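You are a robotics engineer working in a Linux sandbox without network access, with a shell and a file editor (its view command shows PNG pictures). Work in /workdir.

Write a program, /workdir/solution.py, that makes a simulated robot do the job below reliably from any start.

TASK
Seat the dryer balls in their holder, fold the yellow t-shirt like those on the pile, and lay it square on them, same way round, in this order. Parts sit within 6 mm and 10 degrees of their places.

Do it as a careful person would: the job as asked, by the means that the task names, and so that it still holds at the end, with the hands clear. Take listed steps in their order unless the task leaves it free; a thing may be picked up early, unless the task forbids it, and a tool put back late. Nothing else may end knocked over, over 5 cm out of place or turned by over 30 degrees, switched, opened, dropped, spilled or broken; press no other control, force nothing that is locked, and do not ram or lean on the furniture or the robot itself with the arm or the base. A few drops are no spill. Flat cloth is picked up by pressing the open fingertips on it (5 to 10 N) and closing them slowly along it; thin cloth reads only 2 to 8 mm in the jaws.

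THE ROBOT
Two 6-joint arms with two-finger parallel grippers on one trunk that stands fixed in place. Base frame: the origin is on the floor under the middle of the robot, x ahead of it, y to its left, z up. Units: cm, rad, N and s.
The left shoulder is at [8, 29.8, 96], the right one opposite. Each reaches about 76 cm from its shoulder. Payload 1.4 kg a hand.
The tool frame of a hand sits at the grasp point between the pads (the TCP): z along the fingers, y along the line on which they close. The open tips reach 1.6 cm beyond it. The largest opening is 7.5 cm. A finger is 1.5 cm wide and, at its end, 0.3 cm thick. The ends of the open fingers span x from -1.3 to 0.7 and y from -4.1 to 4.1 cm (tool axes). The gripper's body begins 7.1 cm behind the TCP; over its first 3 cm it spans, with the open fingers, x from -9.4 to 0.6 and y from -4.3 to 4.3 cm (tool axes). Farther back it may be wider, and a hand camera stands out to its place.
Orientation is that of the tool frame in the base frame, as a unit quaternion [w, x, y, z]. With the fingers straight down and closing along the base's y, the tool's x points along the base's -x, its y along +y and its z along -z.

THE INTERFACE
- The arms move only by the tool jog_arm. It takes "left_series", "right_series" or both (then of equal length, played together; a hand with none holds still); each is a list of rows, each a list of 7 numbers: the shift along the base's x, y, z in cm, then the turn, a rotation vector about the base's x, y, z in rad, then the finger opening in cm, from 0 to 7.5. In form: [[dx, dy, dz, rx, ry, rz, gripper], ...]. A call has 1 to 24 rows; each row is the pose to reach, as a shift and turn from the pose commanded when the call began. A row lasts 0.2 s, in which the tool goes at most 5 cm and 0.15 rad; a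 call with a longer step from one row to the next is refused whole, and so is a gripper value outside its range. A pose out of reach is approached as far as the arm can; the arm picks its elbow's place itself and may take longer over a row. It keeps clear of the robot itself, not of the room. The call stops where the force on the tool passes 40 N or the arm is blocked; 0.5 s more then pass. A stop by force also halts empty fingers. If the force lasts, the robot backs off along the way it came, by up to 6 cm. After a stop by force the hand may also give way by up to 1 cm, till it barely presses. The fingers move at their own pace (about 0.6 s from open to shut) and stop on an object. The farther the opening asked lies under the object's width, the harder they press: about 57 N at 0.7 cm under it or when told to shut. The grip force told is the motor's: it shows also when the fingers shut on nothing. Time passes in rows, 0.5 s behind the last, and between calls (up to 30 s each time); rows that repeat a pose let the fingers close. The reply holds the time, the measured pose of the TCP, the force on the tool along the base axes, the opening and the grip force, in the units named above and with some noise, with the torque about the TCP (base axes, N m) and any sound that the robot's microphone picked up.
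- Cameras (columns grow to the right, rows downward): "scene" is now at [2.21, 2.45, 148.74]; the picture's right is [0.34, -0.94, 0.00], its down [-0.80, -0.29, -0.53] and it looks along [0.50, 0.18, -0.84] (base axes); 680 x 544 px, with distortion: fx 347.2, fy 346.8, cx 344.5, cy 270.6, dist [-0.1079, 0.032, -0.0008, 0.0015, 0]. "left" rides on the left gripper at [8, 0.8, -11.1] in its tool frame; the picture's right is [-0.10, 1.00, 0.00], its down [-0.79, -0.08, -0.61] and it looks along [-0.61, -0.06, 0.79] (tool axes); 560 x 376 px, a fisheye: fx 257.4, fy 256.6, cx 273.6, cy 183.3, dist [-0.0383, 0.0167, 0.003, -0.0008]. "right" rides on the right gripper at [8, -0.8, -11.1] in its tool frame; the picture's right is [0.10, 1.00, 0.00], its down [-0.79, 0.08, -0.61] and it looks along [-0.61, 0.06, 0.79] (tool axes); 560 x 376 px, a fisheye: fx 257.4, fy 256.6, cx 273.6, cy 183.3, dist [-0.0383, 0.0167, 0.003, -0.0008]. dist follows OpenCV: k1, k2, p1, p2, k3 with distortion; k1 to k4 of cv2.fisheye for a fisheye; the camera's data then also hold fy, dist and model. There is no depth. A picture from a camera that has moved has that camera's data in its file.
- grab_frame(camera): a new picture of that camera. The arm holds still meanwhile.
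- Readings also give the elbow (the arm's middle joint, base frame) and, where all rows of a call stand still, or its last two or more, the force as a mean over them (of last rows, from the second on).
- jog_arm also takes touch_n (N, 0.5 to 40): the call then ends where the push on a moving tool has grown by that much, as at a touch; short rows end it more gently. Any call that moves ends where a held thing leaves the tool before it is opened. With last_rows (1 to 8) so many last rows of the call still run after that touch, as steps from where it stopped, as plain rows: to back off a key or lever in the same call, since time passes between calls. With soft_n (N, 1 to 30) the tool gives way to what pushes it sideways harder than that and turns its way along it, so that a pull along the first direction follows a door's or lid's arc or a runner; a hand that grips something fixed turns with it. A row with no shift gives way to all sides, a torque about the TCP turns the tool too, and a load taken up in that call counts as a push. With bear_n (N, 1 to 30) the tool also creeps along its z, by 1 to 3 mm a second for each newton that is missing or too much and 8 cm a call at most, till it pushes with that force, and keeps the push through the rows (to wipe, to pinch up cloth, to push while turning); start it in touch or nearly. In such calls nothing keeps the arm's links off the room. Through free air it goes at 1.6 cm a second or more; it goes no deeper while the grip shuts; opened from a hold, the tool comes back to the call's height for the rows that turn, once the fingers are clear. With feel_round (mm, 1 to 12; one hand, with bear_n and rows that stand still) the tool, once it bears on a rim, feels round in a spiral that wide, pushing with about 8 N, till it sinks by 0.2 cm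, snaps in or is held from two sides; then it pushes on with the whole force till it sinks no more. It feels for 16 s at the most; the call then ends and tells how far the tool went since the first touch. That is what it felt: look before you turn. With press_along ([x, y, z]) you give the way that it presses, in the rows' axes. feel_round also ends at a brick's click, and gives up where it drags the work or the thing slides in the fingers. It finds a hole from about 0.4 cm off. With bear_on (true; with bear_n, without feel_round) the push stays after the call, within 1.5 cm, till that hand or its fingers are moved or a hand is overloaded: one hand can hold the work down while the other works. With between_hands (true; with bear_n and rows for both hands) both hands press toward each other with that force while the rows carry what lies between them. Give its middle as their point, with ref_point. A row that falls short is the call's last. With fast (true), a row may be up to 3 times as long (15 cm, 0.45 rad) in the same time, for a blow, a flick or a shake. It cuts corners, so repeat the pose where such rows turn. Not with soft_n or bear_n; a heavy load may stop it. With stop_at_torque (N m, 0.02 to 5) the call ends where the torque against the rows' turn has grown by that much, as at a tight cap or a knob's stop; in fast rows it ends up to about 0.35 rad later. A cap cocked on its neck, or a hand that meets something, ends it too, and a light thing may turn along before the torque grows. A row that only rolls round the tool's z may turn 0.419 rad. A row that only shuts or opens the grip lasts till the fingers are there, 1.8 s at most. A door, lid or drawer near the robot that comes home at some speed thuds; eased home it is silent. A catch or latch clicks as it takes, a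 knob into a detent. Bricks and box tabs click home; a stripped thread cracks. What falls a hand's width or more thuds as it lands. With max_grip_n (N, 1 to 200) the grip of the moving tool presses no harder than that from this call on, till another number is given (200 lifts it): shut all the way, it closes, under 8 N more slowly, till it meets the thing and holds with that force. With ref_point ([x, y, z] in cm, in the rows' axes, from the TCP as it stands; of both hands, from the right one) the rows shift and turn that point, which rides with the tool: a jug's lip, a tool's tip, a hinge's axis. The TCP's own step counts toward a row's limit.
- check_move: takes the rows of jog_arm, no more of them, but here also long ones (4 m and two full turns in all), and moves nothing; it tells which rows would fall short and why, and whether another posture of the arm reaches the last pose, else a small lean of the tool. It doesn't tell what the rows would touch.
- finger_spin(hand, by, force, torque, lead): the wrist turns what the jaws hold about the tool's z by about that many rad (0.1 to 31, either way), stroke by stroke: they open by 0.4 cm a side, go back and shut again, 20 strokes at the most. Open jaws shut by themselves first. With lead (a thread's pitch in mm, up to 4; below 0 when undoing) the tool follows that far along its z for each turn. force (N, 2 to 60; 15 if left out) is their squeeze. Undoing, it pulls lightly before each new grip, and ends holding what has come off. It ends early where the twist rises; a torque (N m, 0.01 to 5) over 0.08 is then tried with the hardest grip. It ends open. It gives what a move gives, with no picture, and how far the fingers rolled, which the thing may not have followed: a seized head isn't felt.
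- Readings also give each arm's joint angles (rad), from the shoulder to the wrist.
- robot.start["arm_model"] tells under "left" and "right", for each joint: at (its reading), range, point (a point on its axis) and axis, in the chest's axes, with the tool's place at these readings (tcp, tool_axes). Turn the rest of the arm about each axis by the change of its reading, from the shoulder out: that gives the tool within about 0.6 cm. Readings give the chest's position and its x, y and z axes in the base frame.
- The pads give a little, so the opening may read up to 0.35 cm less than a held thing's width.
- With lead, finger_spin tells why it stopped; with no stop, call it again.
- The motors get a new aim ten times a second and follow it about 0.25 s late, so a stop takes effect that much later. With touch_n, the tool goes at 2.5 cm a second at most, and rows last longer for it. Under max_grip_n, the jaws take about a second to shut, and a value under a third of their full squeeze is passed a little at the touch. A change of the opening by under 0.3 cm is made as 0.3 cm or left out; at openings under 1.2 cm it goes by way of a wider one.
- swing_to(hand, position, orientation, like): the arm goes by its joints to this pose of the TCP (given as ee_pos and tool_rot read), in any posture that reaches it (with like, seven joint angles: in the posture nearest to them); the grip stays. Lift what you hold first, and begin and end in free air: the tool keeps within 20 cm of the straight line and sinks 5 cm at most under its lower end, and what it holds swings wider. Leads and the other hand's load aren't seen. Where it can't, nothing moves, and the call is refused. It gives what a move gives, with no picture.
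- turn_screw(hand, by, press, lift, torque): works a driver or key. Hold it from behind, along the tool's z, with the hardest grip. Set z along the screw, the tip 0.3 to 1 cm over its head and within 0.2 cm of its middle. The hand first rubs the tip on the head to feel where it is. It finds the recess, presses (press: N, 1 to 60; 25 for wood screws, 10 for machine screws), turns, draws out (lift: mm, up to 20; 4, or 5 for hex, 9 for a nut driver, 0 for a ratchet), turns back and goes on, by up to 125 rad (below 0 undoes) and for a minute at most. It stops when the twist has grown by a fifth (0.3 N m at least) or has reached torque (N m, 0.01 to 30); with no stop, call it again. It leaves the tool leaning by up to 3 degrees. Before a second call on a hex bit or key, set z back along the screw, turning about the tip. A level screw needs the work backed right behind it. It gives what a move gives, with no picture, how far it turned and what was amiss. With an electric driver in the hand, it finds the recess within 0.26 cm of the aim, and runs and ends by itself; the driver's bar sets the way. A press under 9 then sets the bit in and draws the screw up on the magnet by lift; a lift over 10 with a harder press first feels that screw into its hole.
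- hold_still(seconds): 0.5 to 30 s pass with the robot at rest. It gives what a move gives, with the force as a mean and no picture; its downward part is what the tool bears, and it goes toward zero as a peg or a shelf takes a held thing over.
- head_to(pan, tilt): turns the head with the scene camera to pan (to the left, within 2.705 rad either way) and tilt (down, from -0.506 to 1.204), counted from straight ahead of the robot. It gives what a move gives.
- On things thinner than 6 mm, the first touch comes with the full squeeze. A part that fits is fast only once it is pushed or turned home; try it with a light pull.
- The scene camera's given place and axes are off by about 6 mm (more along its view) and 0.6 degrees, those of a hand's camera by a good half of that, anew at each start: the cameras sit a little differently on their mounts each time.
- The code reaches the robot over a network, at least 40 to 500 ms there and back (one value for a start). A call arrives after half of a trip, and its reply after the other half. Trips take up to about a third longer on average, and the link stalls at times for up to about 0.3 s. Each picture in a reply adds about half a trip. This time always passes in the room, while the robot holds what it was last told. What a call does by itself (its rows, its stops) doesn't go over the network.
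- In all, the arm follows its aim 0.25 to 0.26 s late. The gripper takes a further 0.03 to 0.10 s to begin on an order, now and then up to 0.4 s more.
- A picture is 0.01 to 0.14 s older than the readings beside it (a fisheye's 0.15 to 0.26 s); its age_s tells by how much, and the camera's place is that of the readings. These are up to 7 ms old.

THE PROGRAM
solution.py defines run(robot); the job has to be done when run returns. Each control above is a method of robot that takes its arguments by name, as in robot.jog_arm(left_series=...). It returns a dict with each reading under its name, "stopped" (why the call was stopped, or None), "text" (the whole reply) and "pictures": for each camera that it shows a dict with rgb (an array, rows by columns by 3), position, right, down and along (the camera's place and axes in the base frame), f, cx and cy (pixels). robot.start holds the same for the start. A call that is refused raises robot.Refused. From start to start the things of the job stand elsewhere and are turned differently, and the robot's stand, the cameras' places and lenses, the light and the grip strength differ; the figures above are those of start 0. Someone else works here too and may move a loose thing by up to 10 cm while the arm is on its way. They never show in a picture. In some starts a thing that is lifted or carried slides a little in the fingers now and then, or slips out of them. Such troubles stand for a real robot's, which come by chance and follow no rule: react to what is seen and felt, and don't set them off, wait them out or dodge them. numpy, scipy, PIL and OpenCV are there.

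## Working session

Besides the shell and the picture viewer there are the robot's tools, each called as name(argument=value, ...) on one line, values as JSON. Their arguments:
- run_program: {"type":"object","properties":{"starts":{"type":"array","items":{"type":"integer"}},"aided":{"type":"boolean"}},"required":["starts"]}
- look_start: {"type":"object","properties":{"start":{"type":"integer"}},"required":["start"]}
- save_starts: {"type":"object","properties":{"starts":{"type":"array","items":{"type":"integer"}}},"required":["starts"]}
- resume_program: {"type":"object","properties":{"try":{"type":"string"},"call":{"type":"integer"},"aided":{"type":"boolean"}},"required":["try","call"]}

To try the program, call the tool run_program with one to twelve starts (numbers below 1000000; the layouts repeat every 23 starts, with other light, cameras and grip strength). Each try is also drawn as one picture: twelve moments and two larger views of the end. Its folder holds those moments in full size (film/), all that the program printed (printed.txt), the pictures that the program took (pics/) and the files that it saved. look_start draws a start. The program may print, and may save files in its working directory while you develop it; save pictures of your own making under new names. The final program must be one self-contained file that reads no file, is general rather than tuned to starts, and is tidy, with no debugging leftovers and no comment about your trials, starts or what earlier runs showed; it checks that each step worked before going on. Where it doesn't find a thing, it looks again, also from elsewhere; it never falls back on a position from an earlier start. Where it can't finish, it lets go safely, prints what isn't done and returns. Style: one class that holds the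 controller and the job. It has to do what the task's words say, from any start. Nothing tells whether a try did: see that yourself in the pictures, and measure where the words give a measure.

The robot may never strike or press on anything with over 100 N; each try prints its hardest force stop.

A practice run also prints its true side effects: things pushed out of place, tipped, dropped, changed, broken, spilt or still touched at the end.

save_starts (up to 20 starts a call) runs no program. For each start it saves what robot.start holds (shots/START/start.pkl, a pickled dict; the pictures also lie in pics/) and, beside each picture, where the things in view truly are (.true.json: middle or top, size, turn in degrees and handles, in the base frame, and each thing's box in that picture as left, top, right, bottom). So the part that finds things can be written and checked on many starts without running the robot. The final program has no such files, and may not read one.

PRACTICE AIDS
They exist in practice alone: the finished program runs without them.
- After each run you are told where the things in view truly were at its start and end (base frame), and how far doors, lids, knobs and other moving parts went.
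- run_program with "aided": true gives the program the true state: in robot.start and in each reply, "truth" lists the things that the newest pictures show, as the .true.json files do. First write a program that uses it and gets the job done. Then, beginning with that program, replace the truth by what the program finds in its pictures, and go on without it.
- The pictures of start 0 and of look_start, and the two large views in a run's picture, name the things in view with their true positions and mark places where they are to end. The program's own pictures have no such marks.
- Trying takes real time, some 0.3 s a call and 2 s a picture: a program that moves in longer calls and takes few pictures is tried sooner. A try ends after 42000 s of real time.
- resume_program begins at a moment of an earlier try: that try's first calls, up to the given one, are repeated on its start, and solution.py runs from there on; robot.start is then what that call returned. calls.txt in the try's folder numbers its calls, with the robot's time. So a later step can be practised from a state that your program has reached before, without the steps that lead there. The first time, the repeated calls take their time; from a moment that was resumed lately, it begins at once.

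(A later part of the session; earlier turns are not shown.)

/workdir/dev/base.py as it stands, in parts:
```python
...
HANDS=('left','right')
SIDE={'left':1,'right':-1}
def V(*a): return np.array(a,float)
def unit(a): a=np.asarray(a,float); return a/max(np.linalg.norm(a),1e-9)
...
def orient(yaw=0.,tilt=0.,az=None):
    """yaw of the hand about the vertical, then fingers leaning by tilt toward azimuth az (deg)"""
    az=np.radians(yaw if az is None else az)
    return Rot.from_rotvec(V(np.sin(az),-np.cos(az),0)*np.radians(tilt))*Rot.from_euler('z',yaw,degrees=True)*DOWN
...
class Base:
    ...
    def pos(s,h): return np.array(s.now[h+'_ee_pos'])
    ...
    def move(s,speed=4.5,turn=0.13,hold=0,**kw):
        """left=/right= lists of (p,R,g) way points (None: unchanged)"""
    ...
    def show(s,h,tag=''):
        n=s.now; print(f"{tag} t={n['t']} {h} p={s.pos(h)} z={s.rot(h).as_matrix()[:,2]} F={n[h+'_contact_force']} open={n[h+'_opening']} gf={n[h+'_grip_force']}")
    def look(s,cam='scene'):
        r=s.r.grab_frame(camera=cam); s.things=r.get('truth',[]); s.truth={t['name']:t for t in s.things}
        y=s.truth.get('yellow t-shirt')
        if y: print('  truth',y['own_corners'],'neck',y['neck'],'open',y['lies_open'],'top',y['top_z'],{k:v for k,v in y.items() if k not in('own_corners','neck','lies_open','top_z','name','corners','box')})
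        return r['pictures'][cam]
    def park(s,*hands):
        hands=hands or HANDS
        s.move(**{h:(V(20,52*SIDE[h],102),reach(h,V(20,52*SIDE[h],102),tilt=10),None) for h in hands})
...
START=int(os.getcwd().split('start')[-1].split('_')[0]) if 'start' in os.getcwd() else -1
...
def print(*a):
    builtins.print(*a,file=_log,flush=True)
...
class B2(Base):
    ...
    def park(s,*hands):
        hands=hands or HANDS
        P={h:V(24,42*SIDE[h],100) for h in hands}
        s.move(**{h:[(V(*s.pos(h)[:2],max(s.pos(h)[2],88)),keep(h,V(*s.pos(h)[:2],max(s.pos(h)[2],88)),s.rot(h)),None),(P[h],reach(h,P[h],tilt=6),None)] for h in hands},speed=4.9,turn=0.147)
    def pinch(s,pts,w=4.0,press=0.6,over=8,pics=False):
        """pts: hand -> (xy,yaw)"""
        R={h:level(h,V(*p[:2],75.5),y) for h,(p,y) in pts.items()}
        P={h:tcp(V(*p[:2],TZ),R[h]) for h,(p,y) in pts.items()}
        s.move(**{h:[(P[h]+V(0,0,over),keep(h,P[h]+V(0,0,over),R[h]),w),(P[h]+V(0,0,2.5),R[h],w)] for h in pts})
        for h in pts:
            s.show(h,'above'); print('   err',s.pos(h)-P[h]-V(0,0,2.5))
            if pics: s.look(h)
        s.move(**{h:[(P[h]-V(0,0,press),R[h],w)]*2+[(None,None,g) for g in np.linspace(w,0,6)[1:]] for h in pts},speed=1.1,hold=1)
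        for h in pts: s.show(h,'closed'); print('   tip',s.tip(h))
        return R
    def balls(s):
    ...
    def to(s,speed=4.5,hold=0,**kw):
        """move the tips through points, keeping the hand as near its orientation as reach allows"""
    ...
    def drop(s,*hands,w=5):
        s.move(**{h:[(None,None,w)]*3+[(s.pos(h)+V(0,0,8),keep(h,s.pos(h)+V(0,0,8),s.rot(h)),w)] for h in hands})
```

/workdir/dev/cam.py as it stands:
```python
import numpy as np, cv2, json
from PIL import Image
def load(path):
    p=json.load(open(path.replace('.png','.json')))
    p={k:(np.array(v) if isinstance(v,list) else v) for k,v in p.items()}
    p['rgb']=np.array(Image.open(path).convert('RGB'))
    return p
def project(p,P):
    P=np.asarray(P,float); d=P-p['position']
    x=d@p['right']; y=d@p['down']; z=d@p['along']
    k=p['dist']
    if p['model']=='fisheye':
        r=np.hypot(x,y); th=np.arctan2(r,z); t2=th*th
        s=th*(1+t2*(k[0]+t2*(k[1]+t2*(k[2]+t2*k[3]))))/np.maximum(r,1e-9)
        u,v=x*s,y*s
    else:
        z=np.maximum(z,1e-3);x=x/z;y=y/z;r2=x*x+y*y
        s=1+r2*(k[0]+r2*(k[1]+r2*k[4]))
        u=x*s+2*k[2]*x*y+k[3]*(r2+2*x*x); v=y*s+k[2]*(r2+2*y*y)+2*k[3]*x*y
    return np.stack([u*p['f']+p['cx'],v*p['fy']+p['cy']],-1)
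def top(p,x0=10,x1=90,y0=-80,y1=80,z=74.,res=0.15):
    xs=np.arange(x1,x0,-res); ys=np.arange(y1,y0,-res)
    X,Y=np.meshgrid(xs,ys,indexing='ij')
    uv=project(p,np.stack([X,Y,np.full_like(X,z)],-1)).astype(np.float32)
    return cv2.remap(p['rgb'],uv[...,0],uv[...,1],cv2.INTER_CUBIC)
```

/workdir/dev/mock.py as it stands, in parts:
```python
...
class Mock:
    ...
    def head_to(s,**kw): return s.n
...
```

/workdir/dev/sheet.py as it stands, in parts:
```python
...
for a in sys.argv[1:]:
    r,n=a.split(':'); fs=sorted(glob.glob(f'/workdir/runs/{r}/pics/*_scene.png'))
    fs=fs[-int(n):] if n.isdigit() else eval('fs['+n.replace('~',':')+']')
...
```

View /tmp/a.png

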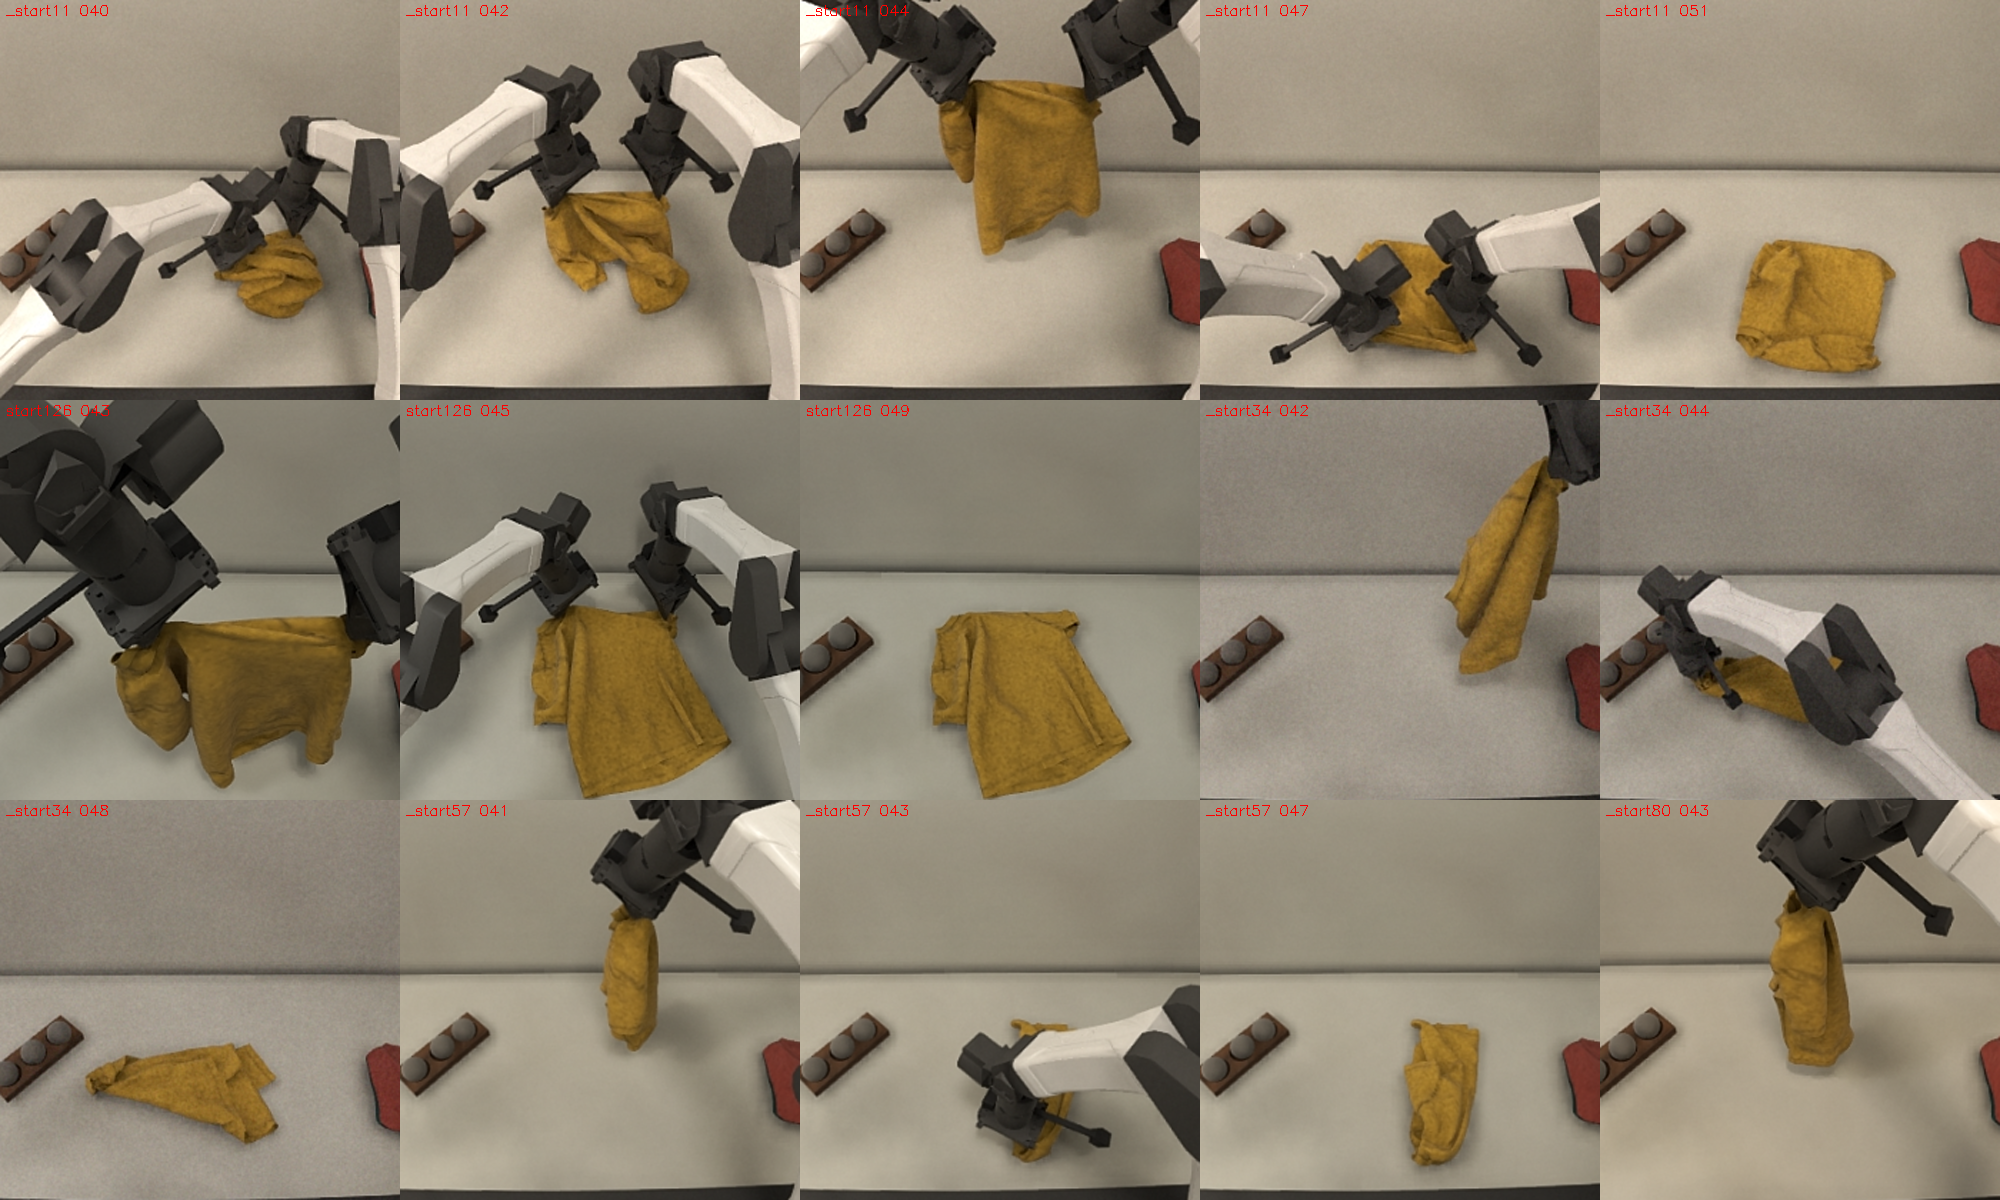

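```bash
cd /workdir; python3 -c "
import json,numpy as np,sys,cv2,glob
sys.path.insert(0,'dev')
from cam import *
ims=[]
for f,y0 in [('007_start126/pics/049',-33),('007_start11/pics/051',-33),('007_start126/pics/049',-72)]:
    im=top(load(f'runs/{f}_scene.png'),x0=17,x1=65,y0=y0,y1=y0+45,res=1/14,z=74.5 if y0>-50 else 78)
    for x in range(20,65,5):
      for y in range(y0+3 if y0>-50 else -70,y0+45,5): cv2.circle(im,(int((y0+45-y)*14),int((65-x)*14)),1,(0,0,255),-1)
    ims.append(im)
Image.fromarray(np.hstack(ims)).save('/tmp/a.png')
"; sed -n '1,/balls done/p' runs/007_start126/log.txt | grep -v truth; cat runs/007_start126/calls.txt | tr '\n' ';'
```

```text
ball t=10.1 left p=[30.51  7.29 77.07] z=[ 0.   -0.01 -1.  ] F=[0.4, -0.8, 3.0] open=4.9 gf=52.8
ball t=22.0 left p=[29.61 -3.45 76.91] z=[-0.   -0.01 -1.  ] F=[-0.2, -2.1, 2.0] open=4.81 gf=47.6
ball t=37.2 right p=[ 24.95 -26.84  76.56] z=[-0.01 -0.   -1.  ] F=[-0.6, -0.4, 2.6] open=4.84 gf=50.1
ball t=53.7 left p=[30.44 -0.21 77.14] z=[ 0. -0. -1.] F=[-0.1, -0.8, 4.0] open=4.82 gf=48.6
balls done 205.87861800193787 66.1
1 2.4 s jog_arm;2 3.9 s head_to;3 4.4 s grab_frame;4 8.4 s jog_arm;5 10.1 s jog_arm;6 13.4 s jog_arm;7 15.8 s jog_arm;8 17.3 s jog_arm;9 20.5 s jog_arm;10 22.0 s jog_arm;11 25.8 s jog_arm;12 28.2 s jog_arm;13 29.7 s jog_arm;14 32.9 s jog_arm;15 35.6 s jog_arm;16 37.2 s jog_arm;17 40.7 s jog_arm;18 43.3 s jog_arm;19 44.8 s jog_arm;20 48.2 s jog_arm;21 52.1 s jog_arm;22 53.7 s jog_arm;23 57.5 s jog_arm;24 59.9 s jog_arm;25 61.5 s jog_arm;26 64.6 s jog_arm;27 66.1 s jog_arm;28 66.6 s grab_frame;29 71.0 s jog_arm;30 80.0 s jog_arm;31 83.2 s jog_arm;32 83.7 s grab_frame;33 87.7 s jog_arm;34 88.1 s grab_frame;35 90.9 s jog_arm;36 94.5 s jog_arm;37 95.0 s grab_frame;
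```

View /tmp/a.png

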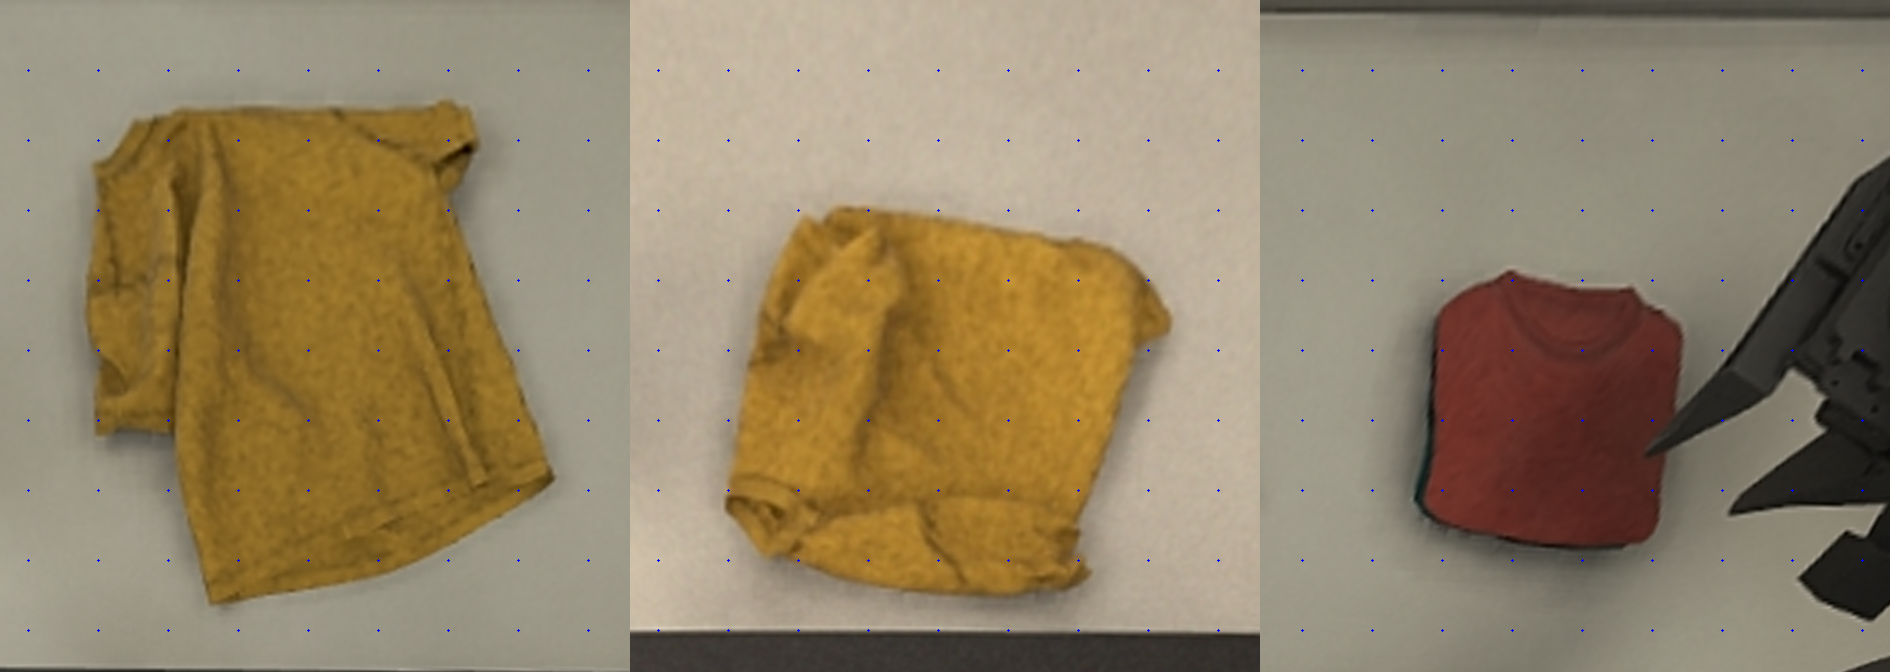

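```bash
cd /workdir; python3 - <<'EOF'
s=open('dev/base.py').read()
old=s[s.index("        s.move(**{h:[(P[h]-V(0,0,press),R[h],w)]*2"):s.index("        for h in pts: s.show(h,'closed')")]
new='''        s.move(**{h:[(P[h]-V(0,0,press),R[h],w)]+[(P[h]-V(0,0,press+0.06*(i+1)),None,g) for i,g in enumerate(list(np.linspace(w,0,6)[1:])+[0,0])] for h in pts},speed=1.1)
'''
s=s.replace(old,new).replace("press=0.6","press=0.4")
s=s.replace("[(None,None,w)]*3+[(s.pos(h)+V(0,0,8)","[(s.pos(h)+V(0,0,.1*i),None,w) for i in (1,2,3)]+[(s.pos(h)+V(0,0,8)")
s+='''
import sys; sys.path.insert(0,'/workdir/dev')
from cam import project,top
RES=0.2
def yellow(rgb):
    f=cv2.GaussianBlur(rgb.astype(np.float32),(0,0),0.8)+4
    return (f[...,2]/f[...,0]<0.52)&(f[...,1]/f[...,0]>0.6)&(f[...,0]>35)
def outline(p,z=74.4):
    im=top(p,x0=10,x1=90,y0=-80,y1=50,z=z,res=RES)
    m=cv2.morphologyEx(yellow(im).astype(np.uint8),cv2.MORPH_OPEN,np.ones((3,3)))
    cs,_=cv2.findContours(m,cv2.RETR_EXTERNAL,cv2.CHAIN_APPROX_NONE); c=max(cs,key=cv2.contourArea)[:,0]
    return np.c_[90-c[:,1]*RES,50-c[:,0]*RES]
'''
open('dev/base.py','w').write(s)
EOF
cat > dev/e4.py <<'EOF'
def run(robot):
    t0=time.time()
    b=B2(robot); b.park(); robot.head_to(pan=0.0,tilt=0.95); b.balls(); b.look()
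    print('balls done',time.time()-t0,b.now['t'])
    var=START//23
    oc,n=b.own(); c=V(*b.truth['yellow t-shirt']['centre']); far=V(*b.truth['yellow t-shirt']['corners'][3])
    nk=n+unit(c-n)*2.0; sl=far+unit(c-far)*2.0
    YC=-8
    def both(pts,half,**k): b.to(left=[V(x,YC+half,z) for x,z in pts],right=[V(x,YC-half,z) for x,z in pts],**k)
    def off(*hs): b.drop(*hs,w=4); b.park(*hs); return b.look()
    b.R0=b.pinch({'left':(nk,-60),'right':(sl,30)})
    b.to(left=[V(*nk[:2],85),V(28,YC+9.5,112)],right=[V(*sl[:2],85),V(28,YC-9.5,112)])
    both([(22,106),(36,86),(56,76)],9.5); off('left','right')
    oc,n=b.own(); o=sorted(oc[2:] if var!=5 else oc[:2],key=lambda p:-p[1])
    if var==5:
        C=outline(b.look()); o=[V(*C[np.argmax(C@V(-1,s))],74)+V(1.5,-1.5*s,0) for s in (1,-1)]
    half=[20,21,20.5,20.5,20.5,11.5][var]
    b.R0=b.pinch({'left':(o[0]+V(1,0,0),-20),'right':(o[1]+V(0,.7,0),10)},pics=True)
    b.to(left=[o[0]+V(0,0,8),V(36,YC+half-3,108)],right=[o[1]+V(0,0,8),V(36,YC-half+3,108)])
    both([(36,108)],half,speed=1.5); b.look()
    if var==4: both([(60,108),(60,104),(46,85),(28,75.5)],half)
    elif var==5: both([(60,114),(62,109),(44,86),(24,75.5)],half)
    else: both([(22,108),(21,104),(35,85),(54,75.5)],half)
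    pic=off('left','right')
    if var==5: return
    def frame():
        oc,n=b.own(); hm=oc[:2].mean(0)[:2]; u=unit(n[:2]-hm); return hm,u,V(-u[1],u[0])
    o,u,v=frame()
    C=outline(pic); L=np.c_[(C-o)@u,(C-o)@v]
    body=L[(L[:,0]>2)&(L[:,0]<14)]; mid=(body[:,1].max()+body[:,1].min())/2; o=o+v*mid+u*np.percentile(L[:,0],3); L=np.c_[(C-o)@u,(C-o)@v]
    print('frame',o,u,L.min(0),L.max(0))
    W=lambda a,bb,z=74: V(*(o+u*a+v*bb),z)
    yaw=np.degrees(np.arctan2(u[1],u[0]))
    if var==4:
        b.move(left=(V(30,YC+5,92),orient(-20,10),None)); b.look('left')
        top_=L[:,0].max()-3.5; o2=sorted([W(top_,9),W(top_,-9)],key=lambda p:-p[1])
        b.R0=b.pinch({'left':(o2[0],-45),'right':(o2[1],45)})
        b.to(left=[o2[0]+V(10,0,12),V(45,YC+9,112)],right=[o2[1]+V(10,0,12),V(45,YC-9,112)]); b.look()
        both([(22,112),(21,108),(37,86),(58,75.5)],9); off('left','right'); return
    F=8.8
    def fold(h,a,e,inset,w=4.0):
        s=SIDE[h]; g=e-inset
        b.R0=b.pinch({h:(W(a,s*g),yaw)},w=w,pics=True,over=6)
        r=e-F-0.5
        pts=[W(a,s*(F+r*np.cos(t)),74.3+r*0.75*np.sin(t)) for t in np.radians([45,90,135])]+[W(a,s*(F-r),75.2)]
        b.to(**{h:pts},speed=3); off(h)
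    def sleeve(h):
        s=SIDE[h]; q=L[L[:,1]*s>(L[:,1]*s).max()-2.5].mean(0); print('sleeve',q)
        fold(h,q[0],abs(q[1])+1,1.2)
    def side(h,a):
        s=SIDE[h]; C=outline(b.look()); L=np.c_[(C-o)@u,(C-o)@v]; e=(L[abs(L[:,0]-a)<1.5,1]*s).max(); print('side',e)
        if e>10.5: fold(h,a,e,0.8,w=3.5)
    if var==1:
        for h in HANDS: side(h,3); sleeve(h)
    elif var==2:
        for h in HANDS: sleeve(h); side(h,9)
    else:
        for h in HANDS: sleeve(h); side(h,3)
    top_=L[:,0].max()
    if var!=3:
        b.R0=b.pinch({'left':(W(1.8,7.8),yaw-45),'right':(W(1.8,-7.8),yaw+45)},pics=True)
        f=(top_-1)/2; r=f-1.5
        pts=[(f-r*np.cos(t),74.3+r*.75*np.sin(t)) for t in np.radians([30,60,90,120,150])]+[(f+r,76.5)]
    else:
        b.R0=b.pinch({'left':(W(top_-4,7.8),yaw-45),'right':(W(top_-4,-7.8),yaw+45)},pics=True)
        f=top_-19; r=15
        pts=[(f+r*np.cos(t),74.3+r*.75*np.sin(t)) for t in np.radians([30,60,90,120,150])]+[(f-r,76.5)]
    b.to(left=[W(a,7.8,z) for a,z in pts],right=[W(a,-7.8,z) for a,z in pts],speed=3.5); off('left','right')
    print('done',time.time()-t0,b.now['t'])
EOF
cat dev/base.py dev/e4.py > solution.py
python3 - <<'EOF'
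import sys; sys.path.insert(0,'dev')
from base import *
from cam import load
C=outline(load('runs/007_start126/pics/049_scene.png')); print(C.min(0),C.max(0))
C=outline(load('runs/007_start11/pics/051_scene.png')); print(C.min(0),C.max(0))
# dry run with a made-up flat shirt
from mock import Mock
for st in (11,34,57,80,103,126):
    g={}; exec(open('solution.py').read(),g); g['START']=st; g['print']=lambda *a: print(*a) if a and a[0] in('no reach','done') else None
    m=Mock(st,g['ik'])
    P=np.array([[0,13],[24,13],[22,17],[29,23],[36,5],[36,-5],[29,-23],[22,-17],[24,-13],[0,-13],[0,13]],float)
    P=np.vstack([np.linspace(a,b,40) for a,b in zip(P,P[1:])])+[24,-8]
    g['outline']=lambda p:P
    old=g['B2'].own; cnt=[0]
    def own(s):
        cnt[0]+=1
        if cnt[0]==1: return old(s)
        if cnt[0]==2: return np.array([[31.6,-23.1,74.4],[23.4,-5.7,74.2],[35.3,2.7,76.6],[53.4,-20.5,74.1]]),V(57,2,74)
        return np.array([[25,-19,74.4],[25,3,74.2],[53,13,76.6],[53.4,-29,74.1]]),V(59,-8,74)
    g['B2'].own=own
    print('==',st); g['run'](m)
EOF
```

```text
[ 22.2 -27.2] [57.6  5.8]
[ 22.6 -26.4] [50.2  5. ]
== 11
done 0.33568239212036133 158.1
== 34
done 0.3331563472747803 158.1
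== 57
done 0.33239221572875977 158.1
== 80
done 0.3339095115661621 157.7
== 103
== 126
```

run_program(starts=[11,34,57,80,103,126], aided=true)

```text
start 11: the program ran to its end; ended at 142 s after 70 calls; force stops 0; side effects: none; picture: runs/008_start11/film.png
truly, at the start (base frame, cm): ball holder middle [46.2, 25.7, 75.0], turned 48.0 degrees; dryer ball middle [30.3, 7.5, 76.3], turned 116.0 degrees; dryer ball middle [29.5, -3.2, 76.3], turned -178.0 degrees; dryer ball middle [25.2, -26.8, 76.3], turned 162.0 degrees; yellow t-shirt middle [41.0, -22.5, 76.4], its own corners (two of the hem, then the upper outer ends) [[39.3, -20.3, 74.2], [35.1, -15.7, 74.3], [37.2, -14.9, 74.4], [46.5, -27.1, 74.1]], the middle of its top edge [41.8, -10.5, 74.2], 26% lying open; folded red t-shirt middle [38.0, -48.9, 77.0], turned -97.0 degrees; folded teal t-shirt middle [38.4, -49.6, 75.0], turned -100.0 degrees
truly, at the end (base frame, cm): ball holder middle [46.2, 25.7, 75.0], turned 48.0 degrees; dryer ball middle [51.2, 21.1, 76.9], turned 116.0 degrees; dryer ball middle [46.5, 25.4, 76.9], turned -165.0 degrees; dryer ball middle [18.7, -20.5, 76.4], turned 110.0 degrees; yellow t-shirt middle [50.1, -12.0, 75.0], its own corners (two of the hem, then the upper outer ends) [[31.6, -24.0, 75.8], [35.4, 0.5, 75.0], [55.5, -10.2, 75.7], [48.8, -10.7, 77.9]], the middle of its top edge [53.3, -10.8, 74.2], 49% lying open; folded red t-shirt middle [38.0, -48.9, 77.0], turned -97.0 degrees; folded teal t-shirt middle [38.4, -49.6, 75.0], turned -100.0 degrees

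start 34: the program ran to its end; ended at 170 s after 77 calls; force stops 0; side effects: none; picture: runs/008_start34/film.png
truly, at the start (base frame, cm): ball holder middle [46.2, 25.7, 75.0], turned 48.0 degrees; dryer ball middle [30.3, 7.5, 76.3], turned 116.0 degrees; dryer ball middle [29.5, -3.2, 76.3], turned -178.0 degrees; dryer ball middle [25.2, -26.8, 76.3], turned 162.0 degrees; yellow t-shirt middle [41.0, -22.5, 76.4], its own corners (two of the hem, then the upper outer ends) [[39.3, -20.3, 74.2], [35.1, -15.7, 74.3], [37.2, -14.9, 74.4], [46.5, -27.1, 74.1]], the middle of its top edge [41.8, -10.5, 74.2], 26% lying open; folded red t-shirt middle [38.0, -48.9, 77.0], turned -97.0 degrees; folded teal t-shirt middle [38.4, -49.6, 75.0], turned -100.0 degrees
truly, at the end (base frame, cm): ball holder middle [46.2, 25.7, 75.0], turned 48.0 degrees; dryer ball middle [51.3, 21.2, 77.0], turned 168.0 degrees; dryer ball middle [46.3, 25.3, 77.0], turned -165.0 degrees; dryer ball middle [41.7, 29.6, 77.0], turned -145.0 degrees; yellow t-shirt middle [50.0, -1.9, 74.9], its own corners (two of the hem, then the upper outer ends) [[39.5, -23.2, 75.4], [31.5, 2.0, 74.2], [52.7, 17.5, 75.5], [47.4, -6.0, 76.0]], the middle of its top edge [52.8, 0.4, 74.2], 58% lying open; folded red t-shirt middle [38.0, -48.9, 77.0], turned -97.0 degrees; folded teal t-shirt middle [38.4, -49.6, 75.0], turned -100.0 degrees

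start 57: the program ran to its end; ended at 169 s after 77 calls; force stops 0; side effects: none; picture: runs/008_start57/film.png
truly, at the start (base frame, cm): ball holder middle [46.2, 25.7, 75.0], turned 48.0 degrees; dryer ball middle [30.3, 7.5, 76.3], turned 116.0 degrees; dryer ball middle [29.5, -3.2, 76.3], turned -178.0 degrees; dryer ball middle [25.2, -26.8, 76.3], turned 162.0 degrees; yellow t-shirt middle [41.0, -22.5, 76.4], its own corners (two of the hem, then the upper outer ends) [[39.3, -20.3, 74.2], [35.1, -15.7, 74.3], [37.2, -14.9, 74.4], [46.5, -27.1, 74.1]], the middle of its top edge [41.8, -10.5, 74.2], 26% lying open; folded red t-shirt middle [38.0, -48.9, 77.0], turned -97.0 degrees; folded teal t-shirt middle [38.4, -49.6, 75.0], turned -100.0 degrees
truly, at the end (base frame, cm): ball holder middle [46.2, 25.7, 75.0], turned 48.0 degrees; dryer ball middle [50.7, 21.5, 76.9], turned 117.0 degrees; dryer ball middle [46.4, 25.3, 76.9], turned -165.0 degrees; dryer ball middle [41.1, 30.4, 77.1], turned -144.0 degrees; yellow t-shirt middle [50.0, -10.6, 75.1], its own corners (two of the hem, then the upper outer ends) [[34.9, -27.7, 75.5], [38.5, -8.7, 75.7], [63.6, -6.3, 75.4], [47.7, -10.0, 75.9]], the middle of its top edge [51.2, -7.5, 74.2], 46% lying open; folded red t-shirt middle [38.0, -48.9, 77.0], turned -97.0 degrees; folded teal t-shirt middle [38.4, -49.6, 75.0], turned -100.0 degrees

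start 80: the program ran to its end; ended at 184 s after 70 calls; force stops 0; side effects: none; picture: runs/008_start80/film.png
truly, at the start (base frame, cm): ball holder middle [46.2, 25.7, 75.0], turned 48.0 degrees; dryer ball middle [30.3, 7.5, 76.3], turned 116.0 degrees; dryer ball middle [29.5, -3.2, 76.3], turned -178.0 degrees; dryer ball middle [25.2, -26.8, 76.3], turned 162.0 degrees; yellow t-shirt middle [41.0, -22.5, 76.4], its own corners (two of the hem, then the upper outer ends) [[39.3, -20.3, 74.2], [35.1, -15.7, 74.3], [37.2, -14.9, 74.4], [46.5, -27.1, 74.1]], the middle of its top edge [41.8, -10.5, 74.2], 26% lying open; folded red t-shirt middle [38.0, -48.9, 77.0], turned -97.0 degrees; folded teal t-shirt middle [38.4, -49.6, 75.0], turned -100.0 degrees
truly, at the end (base frame, cm): ball holder middle [46.2, 25.7, 75.0], turned 48.0 degrees; dryer ball middle [50.9, 21.6, 76.9], turned 114.0 degrees; dryer ball middle [46.2, 25.5, 76.9], turned -165.0 degrees; dryer ball middle [41.2, 30.5, 77.0], turned -143.0 degrees; yellow t-shirt middle [50.1, -11.7, 75.0], its own corners (two of the hem, then the upper outer ends) [[33.7, -28.0, 74.8], [36.7, 0.3, 74.6], [63.1, -9.1, 74.9], [49.0, -12.3, 76.8]], the middle of its top edge [51.4, -9.0, 74.2], 52% lying open; folded red t-shirt middle [38.0, -48.9, 77.0], turned -97.0 degrees; folded teal t-shirt middle [38.4, -49.6, 75.0], turned -100.0 degrees

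start 103: the program ran to its end; ended at 122 s after 56 calls; force stops 0; side effects: none; picture: runs/008_start103/film.png
truly, at the start (base frame, cm): ball holder middle [46.2, 25.7, 75.0], turned 48.0 degrees; dryer ball middle [30.3, 7.5, 76.3], turned 116.0 degrees; dryer ball middle [29.5, -3.2, 76.3], turned -178.0 degrees; dryer ball middle [25.2, -26.8, 76.3], turned 162.0 degrees; yellow t-shirt middle [41.0, -22.5, 76.4], its own corners (two of the hem, then the upper outer ends) [[39.3, -20.3, 74.2], [35.1, -15.7, 74.3], [37.2, -14.9, 74.4], [46.5, -27.1, 74.1]], the middle of its top edge [41.8, -10.5, 74.2], 26% lying open; folded red t-shirt middle [38.0, -48.9, 77.0], turned -97.0 degrees; folded teal t-shirt middle [38.4, -49.6, 75.0], turned -100.0 degrees
truly, at the end (base frame, cm): ball holder middle [46.2, 25.7, 75.0], turned 48.0 degrees; dryer ball middle [50.7, 21.5, 76.9], turned 116.0 degrees; dryer ball middle [46.3, 25.5, 76.9], turned -165.0 degrees; dryer ball middle [41.3, 30.4, 77.0], turned -138.0 degrees; yellow t-shirt middle [35.3, -5.3, 74.7], its own corners (two of the hem, then the upper outer ends) [[41.1, -27.0, 74.2], [53.5, -0.4, 74.9], [29.8, 15.4, 75.3], [26.8, -18.7, 74.1]], the middle of its top edge [40.9, -2.0, 74.7], 61% lying open; folded red t-shirt middle [38.0, -48.9, 77.0], turned -97.0 degrees; folded teal t-shirt middle [38.4, -49.6, 75.0], turned -100.0 degrees

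start 126: the program ran to its end; ended at 114 s after 47 calls; force stops 0; side effects: none; picture: runs/008_start126/film.png
truly, at the start (base frame, cm): ball holder middle [46.2, 25.7, 75.0], turned 48.0 degrees; dryer ball middle [30.3, 7.5, 76.3], turned 116.0 degrees; dryer ball middle [29.5, -3.2, 76.3], turned -178.0 degrees; dryer ball middle [25.2, -26.8, 76.3], turned 162.0 degrees; yellow t-shirt middle [41.0, -22.5, 76.4], its own corners (two of the hem, then the upper outer ends) [[39.3, -20.3, 74.2], [35.1, -15.7, 74.3], [37.2, -14.9, 74.4], [46.5, -27.1, 74.1]], the middle of its top edge [41.8, -10.5, 74.2], 26% lying open; folded red t-shirt middle [38.0, -48.9, 77.0], turned -97.0 degrees; folded teal t-shirt middle [38.4, -49.6, 75.0], turned -100.0 degrees
truly, at the end (base frame, cm): ball holder middle [46.5, 26.1, 75.0], turned 45.0 degrees; dryer ball middle [51.0, 22.0, 76.9], turned 115.0 degrees; dryer ball middle [46.4, 26.1, 76.9], turned -166.0 degrees; dryer ball middle [42.0, 30.1, 77.0], turned -145.0 degrees; yellow t-shirt middle [43.2, -7.5, 75.0], its own corners (two of the hem, then the upper outer ends) [[33.1, -26.1, 74.8], [23.9, -4.0, 74.2], [36.9, 10.1, 75.4], [52.6, -18.8, 74.1]], the middle of its top edge [56.8, 3.2, 74.6], 72% lying open; folded red t-shirt middle [38.0, -48.9, 77.0], turned -97.0 degrees; folded teal t-shirt middle [38.4, -49.6, 75.0], turned -100.0 degrees
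```

```bash
cd /workdir; cat > dev/tops.py <<'EOF'
"""tops.py y0 run:slice ... : rectified scene pictures, a row each"""
import sys,glob,os
sys.path.insert(0,'/workdir/dev')
from cam import *
yc=float(sys.argv[1]); rows=[]; N=0
for a in sys.argv[2:]:
    r,n=a.split(':'); fs=sorted(glob.glob(f'/workdir/runs/{r}/pics/*_scene.png'))
    if n=='p': fs=[f for f in fs[3:] if (lambda m:m.mean()<0.1)(top(load(f),x0=25,x1=60,y0=yc-15,y1=yc+15,res=1).max(2)<60)]
    else: fs=fs[-int(n):] if n.isdigit() else eval('fs['+n.replace('~',':')+']')
    row=[]
    for f in fs:
        im=top(load(f),x0=16,x1=66,y0=yc-25,y1=yc+25,res=50/250,z=74.5)[:250,:250].copy()
        cv2.putText(im,r[-8:]+' '+os.path.basename(f)[:3],(5,12),0,0.4,(255,0,0),1); row.append(im)
    rows.append(row); N=max(N,len(row))
Image.fromarray(np.vstack([np.hstack(r+[r[0]*0]*(N-len(r))) for r in rows])).save('/tmp/a.png')
EOF
python3 dev/tops.py -8 008_start{11,34,57,80,103,126}:p
```

```text
(no output)
```

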